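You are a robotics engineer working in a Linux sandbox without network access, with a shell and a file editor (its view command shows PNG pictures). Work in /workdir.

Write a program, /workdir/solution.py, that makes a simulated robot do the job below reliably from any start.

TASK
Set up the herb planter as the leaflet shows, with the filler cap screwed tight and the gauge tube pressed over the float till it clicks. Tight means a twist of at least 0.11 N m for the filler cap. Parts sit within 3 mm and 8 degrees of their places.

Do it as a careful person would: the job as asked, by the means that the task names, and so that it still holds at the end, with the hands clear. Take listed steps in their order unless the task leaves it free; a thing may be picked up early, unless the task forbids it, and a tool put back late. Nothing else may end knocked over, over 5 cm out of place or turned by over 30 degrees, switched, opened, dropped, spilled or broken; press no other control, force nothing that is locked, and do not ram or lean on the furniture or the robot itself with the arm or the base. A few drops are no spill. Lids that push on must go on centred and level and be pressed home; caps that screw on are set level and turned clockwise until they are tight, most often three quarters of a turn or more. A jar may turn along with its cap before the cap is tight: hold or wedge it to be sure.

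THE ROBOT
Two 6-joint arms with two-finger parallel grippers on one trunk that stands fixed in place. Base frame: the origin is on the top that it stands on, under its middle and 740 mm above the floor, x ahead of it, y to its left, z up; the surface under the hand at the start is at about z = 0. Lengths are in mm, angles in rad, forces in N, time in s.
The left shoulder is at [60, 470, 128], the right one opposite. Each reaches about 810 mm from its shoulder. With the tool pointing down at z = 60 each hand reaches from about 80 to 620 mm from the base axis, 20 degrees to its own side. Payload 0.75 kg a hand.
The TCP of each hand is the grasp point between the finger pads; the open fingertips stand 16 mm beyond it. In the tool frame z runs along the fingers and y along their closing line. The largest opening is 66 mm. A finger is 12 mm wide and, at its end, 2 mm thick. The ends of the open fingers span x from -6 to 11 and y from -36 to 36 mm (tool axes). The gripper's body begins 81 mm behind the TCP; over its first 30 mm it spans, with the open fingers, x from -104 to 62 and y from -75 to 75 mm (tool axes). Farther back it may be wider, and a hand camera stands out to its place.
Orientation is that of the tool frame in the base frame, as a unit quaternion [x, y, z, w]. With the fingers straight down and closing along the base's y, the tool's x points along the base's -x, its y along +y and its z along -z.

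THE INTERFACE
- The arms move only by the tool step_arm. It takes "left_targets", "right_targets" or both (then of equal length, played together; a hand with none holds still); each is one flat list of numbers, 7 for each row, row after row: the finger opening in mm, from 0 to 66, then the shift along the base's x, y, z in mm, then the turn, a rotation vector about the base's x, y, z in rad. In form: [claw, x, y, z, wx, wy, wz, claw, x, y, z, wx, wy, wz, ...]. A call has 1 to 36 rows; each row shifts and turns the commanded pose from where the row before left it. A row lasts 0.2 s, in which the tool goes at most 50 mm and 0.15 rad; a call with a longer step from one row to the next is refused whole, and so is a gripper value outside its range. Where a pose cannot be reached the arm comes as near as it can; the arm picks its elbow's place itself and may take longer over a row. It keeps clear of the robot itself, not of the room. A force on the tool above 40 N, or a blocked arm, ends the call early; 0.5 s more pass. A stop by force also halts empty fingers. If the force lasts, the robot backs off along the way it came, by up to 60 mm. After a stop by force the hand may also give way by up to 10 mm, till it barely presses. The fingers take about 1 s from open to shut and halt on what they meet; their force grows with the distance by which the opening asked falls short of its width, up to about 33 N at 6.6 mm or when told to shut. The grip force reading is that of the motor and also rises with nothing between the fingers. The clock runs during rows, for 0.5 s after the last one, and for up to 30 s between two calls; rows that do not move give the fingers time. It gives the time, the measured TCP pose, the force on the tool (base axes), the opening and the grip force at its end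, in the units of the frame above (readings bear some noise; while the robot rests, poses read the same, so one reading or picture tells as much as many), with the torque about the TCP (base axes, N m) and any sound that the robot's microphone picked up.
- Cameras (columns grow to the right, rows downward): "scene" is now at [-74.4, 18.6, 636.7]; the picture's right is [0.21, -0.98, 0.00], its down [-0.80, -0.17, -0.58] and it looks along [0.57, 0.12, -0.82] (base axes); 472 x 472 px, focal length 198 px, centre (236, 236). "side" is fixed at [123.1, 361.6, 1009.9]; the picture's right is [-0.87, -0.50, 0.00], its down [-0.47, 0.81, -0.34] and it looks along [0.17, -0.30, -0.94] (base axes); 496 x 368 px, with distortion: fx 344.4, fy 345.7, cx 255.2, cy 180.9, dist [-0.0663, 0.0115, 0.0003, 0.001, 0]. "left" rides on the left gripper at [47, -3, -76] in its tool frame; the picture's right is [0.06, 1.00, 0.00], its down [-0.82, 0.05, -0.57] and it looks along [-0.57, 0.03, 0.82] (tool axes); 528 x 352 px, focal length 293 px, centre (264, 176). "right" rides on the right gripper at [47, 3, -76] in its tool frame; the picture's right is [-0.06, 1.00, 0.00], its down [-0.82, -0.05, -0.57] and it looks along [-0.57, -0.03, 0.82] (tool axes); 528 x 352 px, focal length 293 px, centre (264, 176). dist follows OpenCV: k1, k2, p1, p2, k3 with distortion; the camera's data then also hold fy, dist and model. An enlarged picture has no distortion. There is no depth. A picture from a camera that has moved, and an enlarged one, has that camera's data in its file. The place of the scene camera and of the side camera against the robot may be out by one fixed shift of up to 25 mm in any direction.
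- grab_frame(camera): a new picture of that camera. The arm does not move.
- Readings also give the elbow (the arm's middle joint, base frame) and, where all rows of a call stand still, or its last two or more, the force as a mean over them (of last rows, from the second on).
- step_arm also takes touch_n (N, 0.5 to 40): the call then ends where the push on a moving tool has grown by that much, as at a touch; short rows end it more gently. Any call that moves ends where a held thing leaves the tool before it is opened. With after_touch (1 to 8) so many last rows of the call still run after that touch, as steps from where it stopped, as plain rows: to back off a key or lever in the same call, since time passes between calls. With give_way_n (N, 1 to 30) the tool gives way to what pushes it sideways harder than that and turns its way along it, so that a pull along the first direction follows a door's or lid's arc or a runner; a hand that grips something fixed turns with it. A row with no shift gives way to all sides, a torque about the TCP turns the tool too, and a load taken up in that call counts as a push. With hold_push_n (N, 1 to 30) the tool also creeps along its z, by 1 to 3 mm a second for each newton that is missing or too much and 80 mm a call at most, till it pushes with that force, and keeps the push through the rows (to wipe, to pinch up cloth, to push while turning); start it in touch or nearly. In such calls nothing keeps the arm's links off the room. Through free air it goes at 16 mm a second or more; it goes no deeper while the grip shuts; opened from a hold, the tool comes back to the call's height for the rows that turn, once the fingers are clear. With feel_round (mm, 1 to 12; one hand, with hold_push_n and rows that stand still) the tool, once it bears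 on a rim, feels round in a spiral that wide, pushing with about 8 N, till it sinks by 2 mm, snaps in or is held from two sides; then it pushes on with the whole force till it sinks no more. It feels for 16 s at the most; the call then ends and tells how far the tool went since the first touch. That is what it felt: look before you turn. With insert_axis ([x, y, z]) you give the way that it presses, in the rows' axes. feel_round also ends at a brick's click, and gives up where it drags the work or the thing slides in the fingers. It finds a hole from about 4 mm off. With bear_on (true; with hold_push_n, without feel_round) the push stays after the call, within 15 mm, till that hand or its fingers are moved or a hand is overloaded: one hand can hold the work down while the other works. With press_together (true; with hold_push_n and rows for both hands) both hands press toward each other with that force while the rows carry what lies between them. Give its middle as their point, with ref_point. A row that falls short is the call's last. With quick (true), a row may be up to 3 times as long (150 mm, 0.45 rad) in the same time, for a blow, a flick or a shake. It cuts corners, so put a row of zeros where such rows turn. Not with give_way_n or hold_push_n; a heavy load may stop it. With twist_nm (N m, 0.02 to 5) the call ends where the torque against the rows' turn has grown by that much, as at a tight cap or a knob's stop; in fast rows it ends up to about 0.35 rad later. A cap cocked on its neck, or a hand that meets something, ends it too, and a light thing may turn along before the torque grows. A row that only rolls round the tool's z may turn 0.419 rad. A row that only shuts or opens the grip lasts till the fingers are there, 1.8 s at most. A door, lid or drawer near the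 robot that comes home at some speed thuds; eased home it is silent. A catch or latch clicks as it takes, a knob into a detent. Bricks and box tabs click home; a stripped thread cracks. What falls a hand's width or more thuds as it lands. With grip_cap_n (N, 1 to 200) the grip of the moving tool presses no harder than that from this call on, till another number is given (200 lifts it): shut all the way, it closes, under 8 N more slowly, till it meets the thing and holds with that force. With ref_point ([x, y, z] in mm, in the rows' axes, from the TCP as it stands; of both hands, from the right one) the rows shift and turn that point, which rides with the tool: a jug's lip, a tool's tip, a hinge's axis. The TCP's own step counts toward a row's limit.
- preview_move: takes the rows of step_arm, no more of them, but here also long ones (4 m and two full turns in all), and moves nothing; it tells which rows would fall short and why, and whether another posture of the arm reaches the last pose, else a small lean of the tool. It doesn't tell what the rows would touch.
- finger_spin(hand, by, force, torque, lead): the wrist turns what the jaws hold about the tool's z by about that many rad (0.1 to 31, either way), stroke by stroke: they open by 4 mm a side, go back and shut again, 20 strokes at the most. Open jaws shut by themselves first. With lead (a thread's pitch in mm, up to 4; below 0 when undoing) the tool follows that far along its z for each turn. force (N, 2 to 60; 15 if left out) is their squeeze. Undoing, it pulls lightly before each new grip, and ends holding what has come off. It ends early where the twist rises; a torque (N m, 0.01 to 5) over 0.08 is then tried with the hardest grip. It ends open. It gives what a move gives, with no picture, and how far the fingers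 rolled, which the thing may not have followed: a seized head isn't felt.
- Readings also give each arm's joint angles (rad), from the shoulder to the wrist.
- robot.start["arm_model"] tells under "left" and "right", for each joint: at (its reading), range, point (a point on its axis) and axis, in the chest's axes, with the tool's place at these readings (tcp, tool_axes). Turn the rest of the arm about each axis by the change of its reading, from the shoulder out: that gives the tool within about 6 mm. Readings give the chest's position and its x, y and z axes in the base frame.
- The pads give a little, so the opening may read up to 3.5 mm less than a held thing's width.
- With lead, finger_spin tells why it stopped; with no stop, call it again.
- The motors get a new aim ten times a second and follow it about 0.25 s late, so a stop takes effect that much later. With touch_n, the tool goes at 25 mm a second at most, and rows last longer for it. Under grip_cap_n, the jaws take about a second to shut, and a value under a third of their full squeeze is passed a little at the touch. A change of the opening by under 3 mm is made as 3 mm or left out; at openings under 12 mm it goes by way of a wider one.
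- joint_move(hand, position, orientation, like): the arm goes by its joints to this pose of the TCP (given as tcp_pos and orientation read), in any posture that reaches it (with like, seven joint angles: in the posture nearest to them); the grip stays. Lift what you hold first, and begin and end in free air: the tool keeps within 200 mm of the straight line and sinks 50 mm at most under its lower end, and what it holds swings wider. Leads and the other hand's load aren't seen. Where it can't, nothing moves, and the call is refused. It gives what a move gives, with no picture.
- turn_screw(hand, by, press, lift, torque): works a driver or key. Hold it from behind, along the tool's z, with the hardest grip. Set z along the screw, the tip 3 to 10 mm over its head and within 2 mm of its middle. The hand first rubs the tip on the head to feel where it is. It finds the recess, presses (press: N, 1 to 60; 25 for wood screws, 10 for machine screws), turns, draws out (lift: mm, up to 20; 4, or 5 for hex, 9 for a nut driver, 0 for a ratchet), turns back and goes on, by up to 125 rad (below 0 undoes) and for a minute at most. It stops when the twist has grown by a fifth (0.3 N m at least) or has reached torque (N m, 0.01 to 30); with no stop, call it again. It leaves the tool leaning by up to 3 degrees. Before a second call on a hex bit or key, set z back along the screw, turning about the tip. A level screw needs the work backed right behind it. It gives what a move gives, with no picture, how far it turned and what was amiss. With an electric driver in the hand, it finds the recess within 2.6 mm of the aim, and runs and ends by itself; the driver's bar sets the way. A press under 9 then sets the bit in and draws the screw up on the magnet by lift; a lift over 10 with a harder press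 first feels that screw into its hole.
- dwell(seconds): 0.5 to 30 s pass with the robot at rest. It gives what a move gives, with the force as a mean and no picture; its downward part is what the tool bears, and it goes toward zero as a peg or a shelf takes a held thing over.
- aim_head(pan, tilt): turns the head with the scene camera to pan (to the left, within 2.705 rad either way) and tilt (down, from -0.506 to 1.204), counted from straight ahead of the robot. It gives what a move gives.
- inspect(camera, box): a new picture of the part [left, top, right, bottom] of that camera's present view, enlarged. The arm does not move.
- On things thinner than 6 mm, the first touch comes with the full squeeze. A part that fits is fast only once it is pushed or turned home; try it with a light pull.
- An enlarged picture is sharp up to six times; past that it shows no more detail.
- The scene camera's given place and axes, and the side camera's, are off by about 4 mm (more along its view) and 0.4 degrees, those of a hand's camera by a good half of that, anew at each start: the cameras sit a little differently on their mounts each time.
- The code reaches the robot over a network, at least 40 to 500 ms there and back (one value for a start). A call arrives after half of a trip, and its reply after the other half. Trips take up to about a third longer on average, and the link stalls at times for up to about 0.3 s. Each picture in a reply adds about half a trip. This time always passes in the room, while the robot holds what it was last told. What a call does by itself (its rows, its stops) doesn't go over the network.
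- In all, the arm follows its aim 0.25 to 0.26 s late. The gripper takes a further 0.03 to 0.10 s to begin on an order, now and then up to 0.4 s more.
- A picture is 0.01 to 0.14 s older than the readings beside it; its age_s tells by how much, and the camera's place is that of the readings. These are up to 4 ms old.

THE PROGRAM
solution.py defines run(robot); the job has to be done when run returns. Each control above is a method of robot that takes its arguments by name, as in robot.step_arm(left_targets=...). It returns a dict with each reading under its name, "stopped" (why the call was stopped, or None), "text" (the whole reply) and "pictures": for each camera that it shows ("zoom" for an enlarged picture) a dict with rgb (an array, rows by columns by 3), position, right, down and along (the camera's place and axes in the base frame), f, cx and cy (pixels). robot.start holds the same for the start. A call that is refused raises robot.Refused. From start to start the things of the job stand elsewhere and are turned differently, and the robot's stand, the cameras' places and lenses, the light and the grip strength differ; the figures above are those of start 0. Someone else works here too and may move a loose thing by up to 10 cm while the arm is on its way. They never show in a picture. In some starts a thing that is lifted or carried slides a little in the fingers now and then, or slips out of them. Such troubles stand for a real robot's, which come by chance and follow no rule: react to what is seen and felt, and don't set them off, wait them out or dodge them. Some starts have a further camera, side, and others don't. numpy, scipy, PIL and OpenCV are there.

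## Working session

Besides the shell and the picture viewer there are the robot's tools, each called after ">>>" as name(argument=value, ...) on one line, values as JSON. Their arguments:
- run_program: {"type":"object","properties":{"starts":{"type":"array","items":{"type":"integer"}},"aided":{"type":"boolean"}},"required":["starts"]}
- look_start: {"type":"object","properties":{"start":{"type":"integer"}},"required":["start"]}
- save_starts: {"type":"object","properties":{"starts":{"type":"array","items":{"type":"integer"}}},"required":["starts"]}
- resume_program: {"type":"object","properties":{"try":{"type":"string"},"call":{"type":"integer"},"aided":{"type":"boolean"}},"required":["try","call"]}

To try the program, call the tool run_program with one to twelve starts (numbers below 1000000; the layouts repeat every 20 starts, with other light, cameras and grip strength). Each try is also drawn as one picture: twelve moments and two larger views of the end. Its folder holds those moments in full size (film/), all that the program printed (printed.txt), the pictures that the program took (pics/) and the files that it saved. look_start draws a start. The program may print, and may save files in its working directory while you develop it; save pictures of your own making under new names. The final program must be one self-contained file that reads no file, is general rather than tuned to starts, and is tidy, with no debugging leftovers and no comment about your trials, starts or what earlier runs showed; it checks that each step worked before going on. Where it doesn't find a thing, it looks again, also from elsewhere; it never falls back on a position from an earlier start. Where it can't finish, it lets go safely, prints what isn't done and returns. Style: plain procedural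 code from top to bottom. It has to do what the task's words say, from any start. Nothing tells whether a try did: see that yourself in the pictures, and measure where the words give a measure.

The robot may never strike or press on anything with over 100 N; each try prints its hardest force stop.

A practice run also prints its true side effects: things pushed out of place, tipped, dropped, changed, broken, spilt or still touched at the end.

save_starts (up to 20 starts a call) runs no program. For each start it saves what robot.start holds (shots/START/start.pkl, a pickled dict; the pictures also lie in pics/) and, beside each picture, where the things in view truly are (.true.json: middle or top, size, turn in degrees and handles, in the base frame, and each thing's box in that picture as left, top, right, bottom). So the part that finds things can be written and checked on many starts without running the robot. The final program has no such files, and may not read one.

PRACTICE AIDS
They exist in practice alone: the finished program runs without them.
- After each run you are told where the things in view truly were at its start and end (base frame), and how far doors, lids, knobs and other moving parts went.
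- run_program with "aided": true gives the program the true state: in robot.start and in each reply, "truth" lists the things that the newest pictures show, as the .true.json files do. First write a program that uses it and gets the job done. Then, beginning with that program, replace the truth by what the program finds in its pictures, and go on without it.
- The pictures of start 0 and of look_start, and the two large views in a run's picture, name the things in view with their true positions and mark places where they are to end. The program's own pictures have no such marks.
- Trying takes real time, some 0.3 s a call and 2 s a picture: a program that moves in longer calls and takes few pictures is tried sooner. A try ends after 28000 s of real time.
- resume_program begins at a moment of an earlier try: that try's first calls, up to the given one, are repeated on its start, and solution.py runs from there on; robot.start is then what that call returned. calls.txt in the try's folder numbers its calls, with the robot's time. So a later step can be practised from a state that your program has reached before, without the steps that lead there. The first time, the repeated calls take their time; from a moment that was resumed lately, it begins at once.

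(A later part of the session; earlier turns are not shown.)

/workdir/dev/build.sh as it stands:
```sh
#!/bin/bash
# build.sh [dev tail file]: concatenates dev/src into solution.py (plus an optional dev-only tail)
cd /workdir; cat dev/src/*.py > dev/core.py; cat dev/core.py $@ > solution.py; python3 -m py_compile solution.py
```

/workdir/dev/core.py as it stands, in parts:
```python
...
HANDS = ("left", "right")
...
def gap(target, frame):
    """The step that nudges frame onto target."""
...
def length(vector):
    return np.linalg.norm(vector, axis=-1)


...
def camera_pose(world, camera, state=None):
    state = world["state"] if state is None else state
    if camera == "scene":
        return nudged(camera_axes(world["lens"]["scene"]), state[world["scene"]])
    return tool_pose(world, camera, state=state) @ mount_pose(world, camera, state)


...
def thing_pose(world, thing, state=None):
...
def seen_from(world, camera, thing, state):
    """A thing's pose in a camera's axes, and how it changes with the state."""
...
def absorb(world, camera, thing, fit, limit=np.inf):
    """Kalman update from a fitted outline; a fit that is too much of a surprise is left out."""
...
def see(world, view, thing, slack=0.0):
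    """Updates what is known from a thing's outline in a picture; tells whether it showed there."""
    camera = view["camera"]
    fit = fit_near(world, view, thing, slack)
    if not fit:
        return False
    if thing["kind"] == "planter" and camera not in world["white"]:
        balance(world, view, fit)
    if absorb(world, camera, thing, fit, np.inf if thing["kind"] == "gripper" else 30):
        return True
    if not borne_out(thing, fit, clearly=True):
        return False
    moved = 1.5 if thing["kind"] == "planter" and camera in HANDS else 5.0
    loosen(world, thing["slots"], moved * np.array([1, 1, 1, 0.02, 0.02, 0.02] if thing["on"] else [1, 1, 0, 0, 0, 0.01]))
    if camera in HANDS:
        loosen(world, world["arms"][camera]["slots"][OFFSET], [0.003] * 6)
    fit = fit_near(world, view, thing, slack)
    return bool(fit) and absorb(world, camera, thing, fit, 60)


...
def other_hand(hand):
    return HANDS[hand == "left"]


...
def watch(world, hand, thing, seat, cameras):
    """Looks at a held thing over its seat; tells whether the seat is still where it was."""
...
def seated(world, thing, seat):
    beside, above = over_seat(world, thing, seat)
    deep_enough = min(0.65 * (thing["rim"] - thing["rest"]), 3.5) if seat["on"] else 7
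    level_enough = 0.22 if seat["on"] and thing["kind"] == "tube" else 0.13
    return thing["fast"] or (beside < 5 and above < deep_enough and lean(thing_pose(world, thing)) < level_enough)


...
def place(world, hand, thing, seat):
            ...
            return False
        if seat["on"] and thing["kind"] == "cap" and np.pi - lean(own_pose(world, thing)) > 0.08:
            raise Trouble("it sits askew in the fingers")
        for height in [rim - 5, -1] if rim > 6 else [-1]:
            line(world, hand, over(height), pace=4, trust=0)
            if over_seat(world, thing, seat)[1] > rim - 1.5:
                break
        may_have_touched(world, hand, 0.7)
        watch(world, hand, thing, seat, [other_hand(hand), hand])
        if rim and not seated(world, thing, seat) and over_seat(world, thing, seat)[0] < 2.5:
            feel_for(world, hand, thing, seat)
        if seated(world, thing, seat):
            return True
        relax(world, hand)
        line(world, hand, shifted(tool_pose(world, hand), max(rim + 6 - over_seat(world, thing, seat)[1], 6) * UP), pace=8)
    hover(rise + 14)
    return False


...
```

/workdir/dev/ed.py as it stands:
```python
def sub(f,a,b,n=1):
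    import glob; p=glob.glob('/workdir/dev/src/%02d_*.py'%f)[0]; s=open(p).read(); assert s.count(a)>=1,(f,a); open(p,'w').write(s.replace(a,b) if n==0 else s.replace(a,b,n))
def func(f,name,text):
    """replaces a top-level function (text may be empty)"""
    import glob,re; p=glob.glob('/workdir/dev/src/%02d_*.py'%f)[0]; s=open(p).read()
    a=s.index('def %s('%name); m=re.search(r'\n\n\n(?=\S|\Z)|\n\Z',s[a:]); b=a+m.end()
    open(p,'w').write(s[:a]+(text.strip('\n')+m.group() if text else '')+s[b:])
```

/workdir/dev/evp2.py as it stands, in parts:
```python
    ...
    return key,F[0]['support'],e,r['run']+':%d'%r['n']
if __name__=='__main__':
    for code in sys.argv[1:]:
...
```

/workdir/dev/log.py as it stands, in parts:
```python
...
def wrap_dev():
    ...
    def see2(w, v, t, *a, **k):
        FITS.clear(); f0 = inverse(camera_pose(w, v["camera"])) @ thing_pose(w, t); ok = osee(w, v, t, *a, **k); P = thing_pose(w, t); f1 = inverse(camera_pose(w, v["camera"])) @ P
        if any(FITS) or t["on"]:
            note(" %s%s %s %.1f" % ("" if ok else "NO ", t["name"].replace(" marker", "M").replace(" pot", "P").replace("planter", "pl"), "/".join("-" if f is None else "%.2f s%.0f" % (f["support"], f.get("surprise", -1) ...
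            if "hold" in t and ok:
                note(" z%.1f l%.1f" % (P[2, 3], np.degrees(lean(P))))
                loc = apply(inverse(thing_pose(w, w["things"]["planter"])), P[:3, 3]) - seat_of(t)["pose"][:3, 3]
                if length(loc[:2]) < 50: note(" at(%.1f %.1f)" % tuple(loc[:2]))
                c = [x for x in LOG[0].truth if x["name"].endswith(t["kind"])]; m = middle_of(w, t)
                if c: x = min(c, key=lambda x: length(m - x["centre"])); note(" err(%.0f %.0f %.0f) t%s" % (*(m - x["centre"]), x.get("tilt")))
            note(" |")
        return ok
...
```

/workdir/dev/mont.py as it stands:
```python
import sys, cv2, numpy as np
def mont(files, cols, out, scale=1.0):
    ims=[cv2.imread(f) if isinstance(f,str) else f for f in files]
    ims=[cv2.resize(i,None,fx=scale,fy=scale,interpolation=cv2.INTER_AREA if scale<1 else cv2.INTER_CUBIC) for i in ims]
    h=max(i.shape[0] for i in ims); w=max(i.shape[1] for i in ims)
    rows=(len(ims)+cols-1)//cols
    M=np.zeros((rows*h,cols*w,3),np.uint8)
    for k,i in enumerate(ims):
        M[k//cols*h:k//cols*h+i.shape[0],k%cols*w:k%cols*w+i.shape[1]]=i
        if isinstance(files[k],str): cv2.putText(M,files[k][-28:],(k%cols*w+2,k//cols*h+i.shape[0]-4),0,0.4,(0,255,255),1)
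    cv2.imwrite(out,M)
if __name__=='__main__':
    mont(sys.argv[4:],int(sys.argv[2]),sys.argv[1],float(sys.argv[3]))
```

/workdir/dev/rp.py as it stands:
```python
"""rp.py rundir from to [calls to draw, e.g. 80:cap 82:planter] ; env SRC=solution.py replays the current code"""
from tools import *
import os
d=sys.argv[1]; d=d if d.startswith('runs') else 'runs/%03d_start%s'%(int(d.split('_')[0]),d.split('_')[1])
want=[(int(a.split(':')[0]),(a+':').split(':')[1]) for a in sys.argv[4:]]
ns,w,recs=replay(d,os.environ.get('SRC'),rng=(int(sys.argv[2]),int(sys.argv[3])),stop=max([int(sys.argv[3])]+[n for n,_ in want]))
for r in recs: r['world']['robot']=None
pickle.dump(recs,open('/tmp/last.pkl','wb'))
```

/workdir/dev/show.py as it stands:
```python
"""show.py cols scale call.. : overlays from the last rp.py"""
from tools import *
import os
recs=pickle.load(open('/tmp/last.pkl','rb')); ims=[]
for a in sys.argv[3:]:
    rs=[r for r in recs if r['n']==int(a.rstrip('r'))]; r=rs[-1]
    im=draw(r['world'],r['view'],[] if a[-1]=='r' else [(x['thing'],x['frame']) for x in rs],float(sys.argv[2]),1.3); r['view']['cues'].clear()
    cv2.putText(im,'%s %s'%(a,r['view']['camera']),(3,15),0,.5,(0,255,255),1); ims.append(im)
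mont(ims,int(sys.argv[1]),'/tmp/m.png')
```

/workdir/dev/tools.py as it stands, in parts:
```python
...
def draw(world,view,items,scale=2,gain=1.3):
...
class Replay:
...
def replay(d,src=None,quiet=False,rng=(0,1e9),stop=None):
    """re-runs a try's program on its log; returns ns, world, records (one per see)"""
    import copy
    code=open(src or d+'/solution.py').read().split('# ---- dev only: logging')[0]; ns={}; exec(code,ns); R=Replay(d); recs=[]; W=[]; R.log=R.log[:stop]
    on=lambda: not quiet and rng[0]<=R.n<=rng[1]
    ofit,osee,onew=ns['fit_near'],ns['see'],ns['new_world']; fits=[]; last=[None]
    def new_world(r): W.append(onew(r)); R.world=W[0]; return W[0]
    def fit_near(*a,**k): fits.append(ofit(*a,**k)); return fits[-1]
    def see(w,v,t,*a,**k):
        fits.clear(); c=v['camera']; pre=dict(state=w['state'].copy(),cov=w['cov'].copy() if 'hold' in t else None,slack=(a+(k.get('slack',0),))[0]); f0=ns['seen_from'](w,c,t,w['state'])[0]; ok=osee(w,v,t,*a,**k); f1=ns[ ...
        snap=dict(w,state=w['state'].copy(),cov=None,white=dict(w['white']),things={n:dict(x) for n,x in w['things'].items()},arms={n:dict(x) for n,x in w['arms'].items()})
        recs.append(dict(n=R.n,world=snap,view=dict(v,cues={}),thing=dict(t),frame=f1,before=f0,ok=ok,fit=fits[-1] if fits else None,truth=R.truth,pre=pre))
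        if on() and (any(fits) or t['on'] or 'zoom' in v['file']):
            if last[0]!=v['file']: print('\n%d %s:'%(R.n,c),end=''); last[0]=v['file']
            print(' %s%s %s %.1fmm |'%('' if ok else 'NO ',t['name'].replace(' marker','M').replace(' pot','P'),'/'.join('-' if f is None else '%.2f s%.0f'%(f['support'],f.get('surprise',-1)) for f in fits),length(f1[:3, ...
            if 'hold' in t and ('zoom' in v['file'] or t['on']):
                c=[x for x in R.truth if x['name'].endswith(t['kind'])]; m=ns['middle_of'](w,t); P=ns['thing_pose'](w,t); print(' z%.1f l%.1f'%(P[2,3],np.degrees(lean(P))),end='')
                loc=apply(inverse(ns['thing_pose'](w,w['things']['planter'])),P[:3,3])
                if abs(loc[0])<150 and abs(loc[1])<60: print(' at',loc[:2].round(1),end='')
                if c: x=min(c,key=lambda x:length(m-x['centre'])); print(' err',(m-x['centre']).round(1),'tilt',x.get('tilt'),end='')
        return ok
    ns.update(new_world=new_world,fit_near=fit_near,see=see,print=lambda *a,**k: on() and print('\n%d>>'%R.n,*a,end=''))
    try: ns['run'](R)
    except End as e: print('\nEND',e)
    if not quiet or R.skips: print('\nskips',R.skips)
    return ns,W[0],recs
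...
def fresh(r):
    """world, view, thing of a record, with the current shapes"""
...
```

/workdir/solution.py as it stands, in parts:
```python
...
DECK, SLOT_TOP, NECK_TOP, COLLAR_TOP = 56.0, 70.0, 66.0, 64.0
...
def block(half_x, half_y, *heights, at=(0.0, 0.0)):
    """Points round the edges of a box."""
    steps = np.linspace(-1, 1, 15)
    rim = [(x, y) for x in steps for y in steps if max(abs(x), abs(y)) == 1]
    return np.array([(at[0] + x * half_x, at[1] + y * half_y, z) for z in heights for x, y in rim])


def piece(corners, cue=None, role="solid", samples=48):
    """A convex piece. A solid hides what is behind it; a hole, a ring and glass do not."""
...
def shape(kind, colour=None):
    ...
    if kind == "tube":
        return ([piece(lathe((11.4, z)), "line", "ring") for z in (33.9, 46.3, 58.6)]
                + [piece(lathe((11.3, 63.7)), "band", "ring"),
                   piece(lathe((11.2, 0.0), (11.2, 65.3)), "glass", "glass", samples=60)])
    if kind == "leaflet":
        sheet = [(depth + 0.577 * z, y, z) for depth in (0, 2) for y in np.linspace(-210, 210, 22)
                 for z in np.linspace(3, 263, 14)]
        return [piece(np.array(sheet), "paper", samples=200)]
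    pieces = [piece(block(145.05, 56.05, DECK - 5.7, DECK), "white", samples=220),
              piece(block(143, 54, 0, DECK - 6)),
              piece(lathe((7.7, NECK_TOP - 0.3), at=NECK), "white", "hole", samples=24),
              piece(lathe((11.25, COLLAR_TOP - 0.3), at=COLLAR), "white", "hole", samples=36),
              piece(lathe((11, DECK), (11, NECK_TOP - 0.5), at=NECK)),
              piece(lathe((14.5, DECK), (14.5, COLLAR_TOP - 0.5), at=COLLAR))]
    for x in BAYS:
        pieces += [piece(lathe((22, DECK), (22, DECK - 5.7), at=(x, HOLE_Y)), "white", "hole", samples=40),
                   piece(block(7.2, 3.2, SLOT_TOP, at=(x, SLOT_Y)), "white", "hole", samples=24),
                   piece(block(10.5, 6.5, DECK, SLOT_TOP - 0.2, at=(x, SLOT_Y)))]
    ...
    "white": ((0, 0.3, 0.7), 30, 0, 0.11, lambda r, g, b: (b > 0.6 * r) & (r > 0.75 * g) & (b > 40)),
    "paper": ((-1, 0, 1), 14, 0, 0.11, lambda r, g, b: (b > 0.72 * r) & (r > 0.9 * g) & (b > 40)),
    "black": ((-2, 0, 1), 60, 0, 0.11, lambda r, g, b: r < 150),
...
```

```bash
cd /workdir; cat > dev/a.py <<'E'
import sys; sys.path.insert(0,'/workdir/dev')
from ed import *
sub(2,'''    pieces = [piece(block(145.05, 56.05, DECK - 5.7, DECK), "white", samples=220),
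''','''    pieces = [piece(block(144.5, 55.5, DECK - 5.7, DECK - 0.5), "white", samples=0),
              piece(block(145.05, 56.05, DECK), "white", "glass", samples=220),
              piece(block(145.05, 56.05, DECK - 5.7), "hem", "glass", samples=220),
''')
sub(4,'''    "paper":''','''    "hem": ((1, -0.65, 0), 14, 0, 0.11, lambda r, g, b: r > 0.8 * g),
    "paper":''')
E
python3 dev/a.py; dev/build.sh dev/log.py; cat > dev/a.py <<'E'
from tools import *
from multiprocessing import Pool
import io,contextlib
def one(d):
    with contextlib.redirect_stdout(io.StringIO()): ns,w,recs=replay(d,'solution.py',quiet=True,stop=4)
    return d[-3:]+' '+' '.join('%.2f/s%.0f'%(r['fit']['support'],r['fit']['surprise']) if r['fit'] else '-' for r in recs)
if __name__=='__main__': print(' | '.join(Pool(2).map(one,sorted(glob.glob('runs/01[89]_*')))))
E
time python3 dev/a.py
```

```text
100 0.94/s1 0.95/s1 | 101 0.97/s0 0.99/s2 | 103 0.92/s1 0.98/s22 | 105 0.98/s2 0.98/s5 | 107 0.95/s2 0.97/s6 | 108 0.96/s2 | 110 0.97/s1 0.98/s6 | 111 0.97/s3 0.98/s7 | 112 0.98/s2 0.98/s4 | 113 0.89/s1 0.85/s23 | 115 0.94/s1 0.98/s2 | 118 0.94/s0 0.98/s26 | 102 0.96/s2 0.97/s4 | 104 0.99/s3 0.89/s5 | 106 0.98/s2 0.98/s5 | 108 0.96/s2 | 109 0.96/s1 0.98/s3 | 112 0.98/s2 0.98/s4 | 113 0.90/s1 0.85/s23 | 114 0.96/s4 0.97/s13 | 116 0.97/s0 0.98/s2 | 117 0.95/s5 0.96/s33 | 119 0.95/s1 0.93/s1 | 120 0.95/s1 0.92/s5
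real	0m57.013s
user	1m41.298s
sys	0m4.715s
```

```bash
cd /workdir; awk '$1>=306 && $1<=365' runs/018_start105/trace.txt | cut -c1-170
```

```text
307 l: blueM 0.92 s1 0.3 z4.7 l0.2 err(6 -0 -0) t0 |
310 l: blueM 0.88 s0 0.3 z32.9 l0.5 err(5 0 -0) t1 |
310 ## place left blue marker planter
313 s: pl 0.92 s4 0.0 |
315 s: pl 0.93 s4 0.0 |
316 s: pl 0.85 s11 0.0 | blueM 0.95 s9 1.3 z84.7 l0.4 at(-0.5 0.4) err(4 0 -0) t0 |
317 r: pl 0.89 s15 0.1 |
318 r: pl 0.91 s21 0.1 | blueM 0.88 s7 0.6 z85.1 l0.4 at(-1.1 0.1) err(3 -0 0) t0 |
319 l: pl 0.85 s3 0.5 | blueM 0.93 s6 0.2 z85.0 l0.4 at(-1.1 0.2) err(3 0 -0) t0 |
321 l: pl 0.84 s2 0.3 | blueM 0.94 s3 0.1 z75.6 l0.4 at(-0.3 -0.0) err(3 -0 1) t0 |
324 r: pl 0.94 s5 0.4 |
325 r: pl 0.89 s1 0.1 | blueM 0.94 s5 0.8 z55.7 l0.4 at(-0.1 -0.4) err(3 -1 -0) t0 |
326 l: pl 0.76 s54/0.74 s9 2.5 | blueM 0.81 s109/0.86 s2 5.5 z53.4 l1.3 at(6.8 1.4) err(6 0 -3) t0 |
326 == blue marker left OUT beside 6.9 above -2.6 lean 1.3
326 == blue marker left OUT beside 6.9 above -2.6 lean 1.3
329 l: blueM 0.92 s149/0.92 s1 5.4 z85.7 l0.9 at(1.5 0.1) err(3 -1 1) t1 |
329 ## place left blue marker planter
331 s: pl 0.91 s13 1.9 |
333 s: pl 0.92 s4 0.0 |
334 s: pl 0.83 s7 0.1 | blueM 0.95 s2 2.0 z82.3 l0.3 at(0.2 -1.6) err(4 0 -1) t0 |
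335 r: pl 0.87 s13 0.1 |
336 r: pl 0.93 s18 0.1 | blueM 0.91 s7 1.9 z83.8 l0.4 at(-1.0 -2.2) err(3 -0 1) t0 |
337 l: pl 0.86 s5 0.7 | blueM 0.91 s4 0.1 z83.8 l0.4 at(-1.0 -2.1) err(3 -0 1) t0 |
339 l: pl 0.80 s1 0.4 | blueM 0.92 s1 0.1 z75.7 l0.2 at(-0.8 0.4) err(4 -1 1) t0 |
342 r: pl 0.94 s4 0.5 |
343 r: pl 0.92 s3 0.0 | blueM 0.94 s3 0.9 z56.2 l0.0 at(-0.0 -0.1) err(4 -1 0) t0 |
344 l: pl 0.77 s4 0.7 | blueM 0.76 s69/0.83 s5 7.8 z53.1 l2.8 at(6.7 2.3) err(9 0 -3) t0 |
344 == blue marker left OUT beside 7.1 above -2.8 lean 2.8
344 == blue marker left OUT beside 7.1 above -2.8 lean 2.8
347 l: blueM 0.82 s164/0.81 s2 7.7 z86.0 l0.2 at(-0.2 1.4) err(4 0 1) t0 |
347 ## place left blue marker planter
349 s: pl 0.90 s25 0.4 |
351 s: pl 0.93 s9 0.1 |
352 s: pl 0.87 s7 0.0 | blueM 0.94 s3 0.7 z83.2 l0.7 at(1.8 -0.1) err(4 -0 0) t0 |
353 r: pl 0.88 s5 0.1 |
354 r: pl 0.96 s5 0.0 | blueM 0.89 s6 0.4 z83.5 l0.6 at(1.5 -0.2) err(4 -1 1) t0 |
355 l: pl 0.86 s3 0.7 | blueM 0.93 s3 0.2 z83.6 l0.6 at(1.5 -0.3) err(4 -1 1) t0 |
357 l: pl 0.86 s1 0.4 | blueM 0.93 s3 0.2 z74.9 l0.4 at(-0.5 -0.1) err(3 -0 1) t0 |
360 r: pl 0.91 s2 0.5 |
361 r: pl 0.85 s2 0.1 | blueM 0.88 s3 0.2 z56.1 l0.3 at(0.0 0.2) err(3 -0 0) t0 |
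362 l: pl 0.76 s3 1.2 | blueM 0.79 s105/0.86 s4 6.3 z53.6 l1.9 at(5.2 1.8) err(7 -0 -2) t0 |
362 == blue marker left OUT beside 5.5 above -2.3 lean 1.9
362 == blue marker left OUT beside 5.5 above -2.3 lean 1.9
365 l: blueM 0.90 s138/0.90 s1 6.1 z84.9 l0.4 at(-1.9 0.8) err(3 -0 1) t1 |
365 ## place left blue marker planter
```

```bash
cd /workdir; python3 dev/rp.py 18_105 344 344 | tail -3; python3 dev/show.py 2 1.3 321 326 326r 344
```

```text
END diverged at 344 step_arm of 344

skips 0
```

View /tmp/m.png

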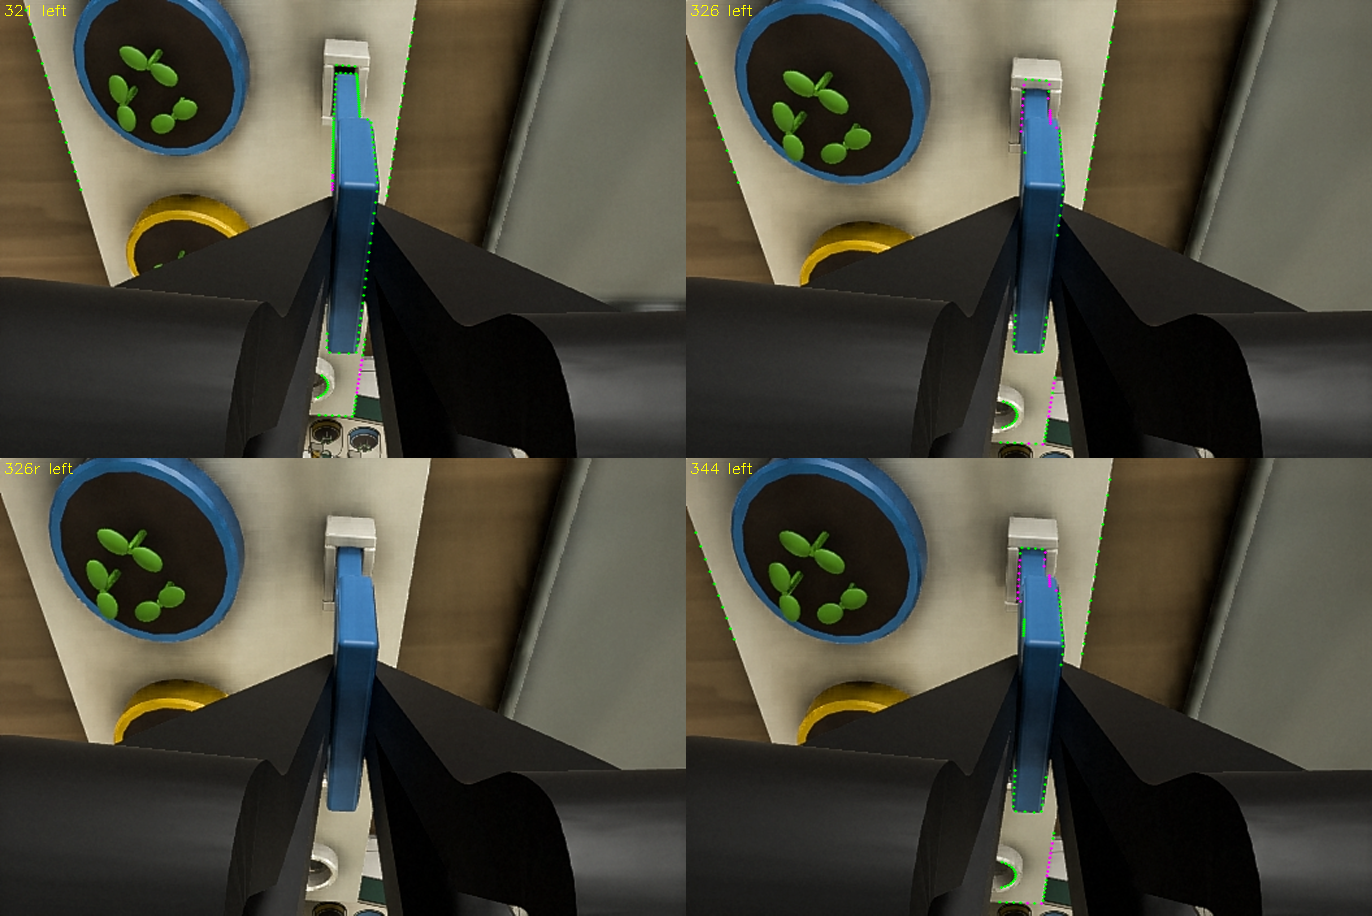

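```bash
cd /workdir; cat > dev/a.py <<'E'
from tools import *
recs=pickle.load(open('/tmp/last.pkl','rb')); ims=[]
for n in (326,344):
    r=[r for r in recs if r['n']==n][-1]
    w,v,t=fresh(r); f=fit_near(w,v,t); f0=seen_from(w,'left',t,w['state'])[0]
    absorb(dict(w),'left',t,f); print(n,f['support'],f['count'],f['surprise'],gap(f['frame'],f0))
    for fr in (f0,f['frame']): ims.append(draw(w,v,[(t,fr)],3,1.3)[100:900,650:1000])
mont(ims,4,'/tmp/m.png')
E
python3 dev/a.py
```

```text
326 0.8142857142857143 57 108.82302630586271 [1.23 0.35 0.02 0.   0.01 0.01]
344 0.7611940298507462 51 69.42390015755835 [ 0.96  0.85 -0.08 -0.    0.01  0.  ]
```

View /tmp/m.png

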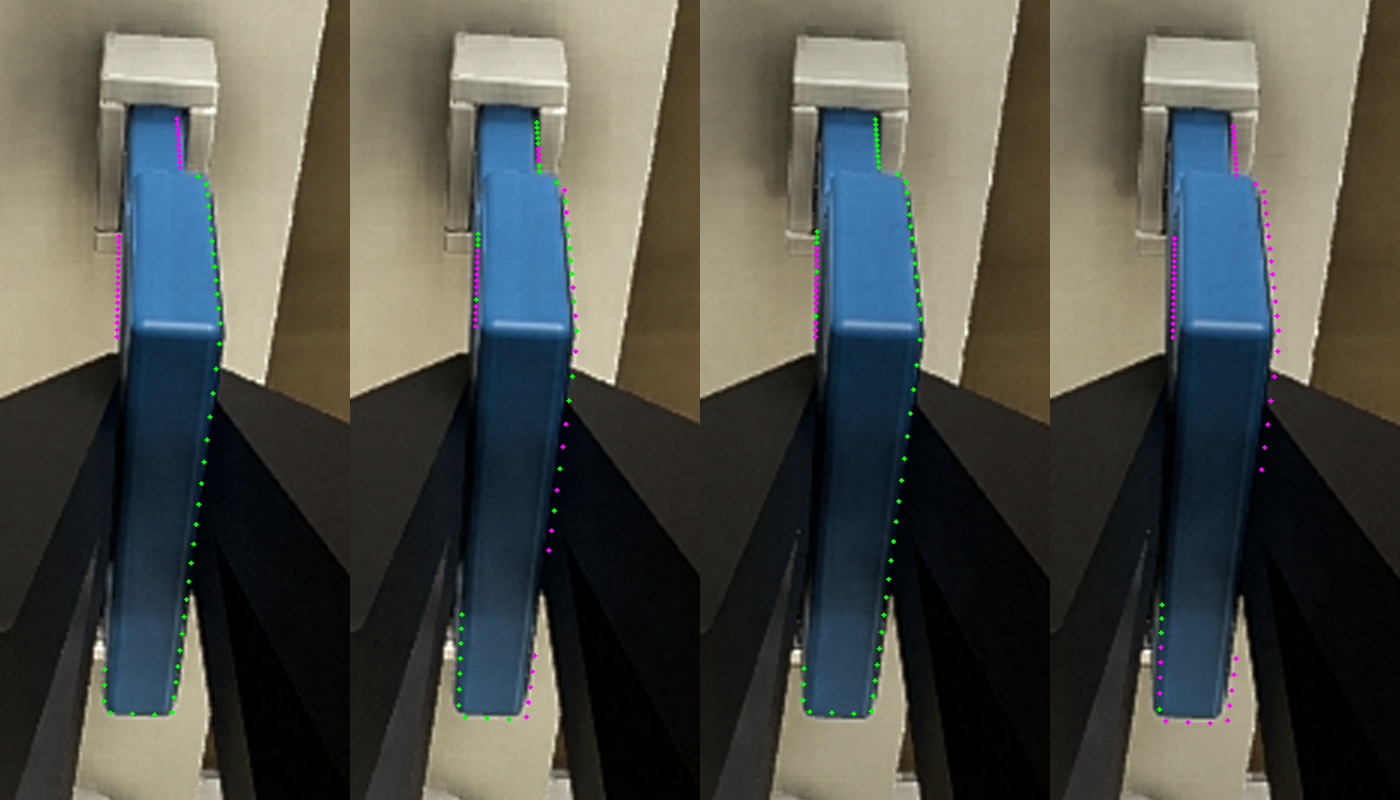

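```bash
cd /workdir; cat > dev/a.py <<'E'
import sys; sys.path.insert(0,'/workdir/dev')
from ed import *
sub(6,'''    moved = 1.5 if thing["kind"] == "planter" and camera in HANDS else 5.0
''','''    moved = length(gap(camera_pose(world, camera) @ fit["frame"], thing_pose(world, thing)) * [1, 1, 1, 50, 50, 50])
    moved = np.clip(moved, 1, 1.5 if thing["kind"] == "planter" and camera in HANDS else 5)
''')
sub(8,'''        watch(world, hand, thing, seat, [other_hand(hand), hand])
        if rim and''','''        watch(world, hand, thing, seat, [other_hand(hand), hand])
        if not seated(world, thing, seat):
            watch(world, hand, thing, seat, others)
        if rim and''')
E
python3 dev/a.py; dev/build.sh dev/log.py; rm -rf dev/src_v17; cp -r dev/src dev/src_v17
```

```text
(no output)
```

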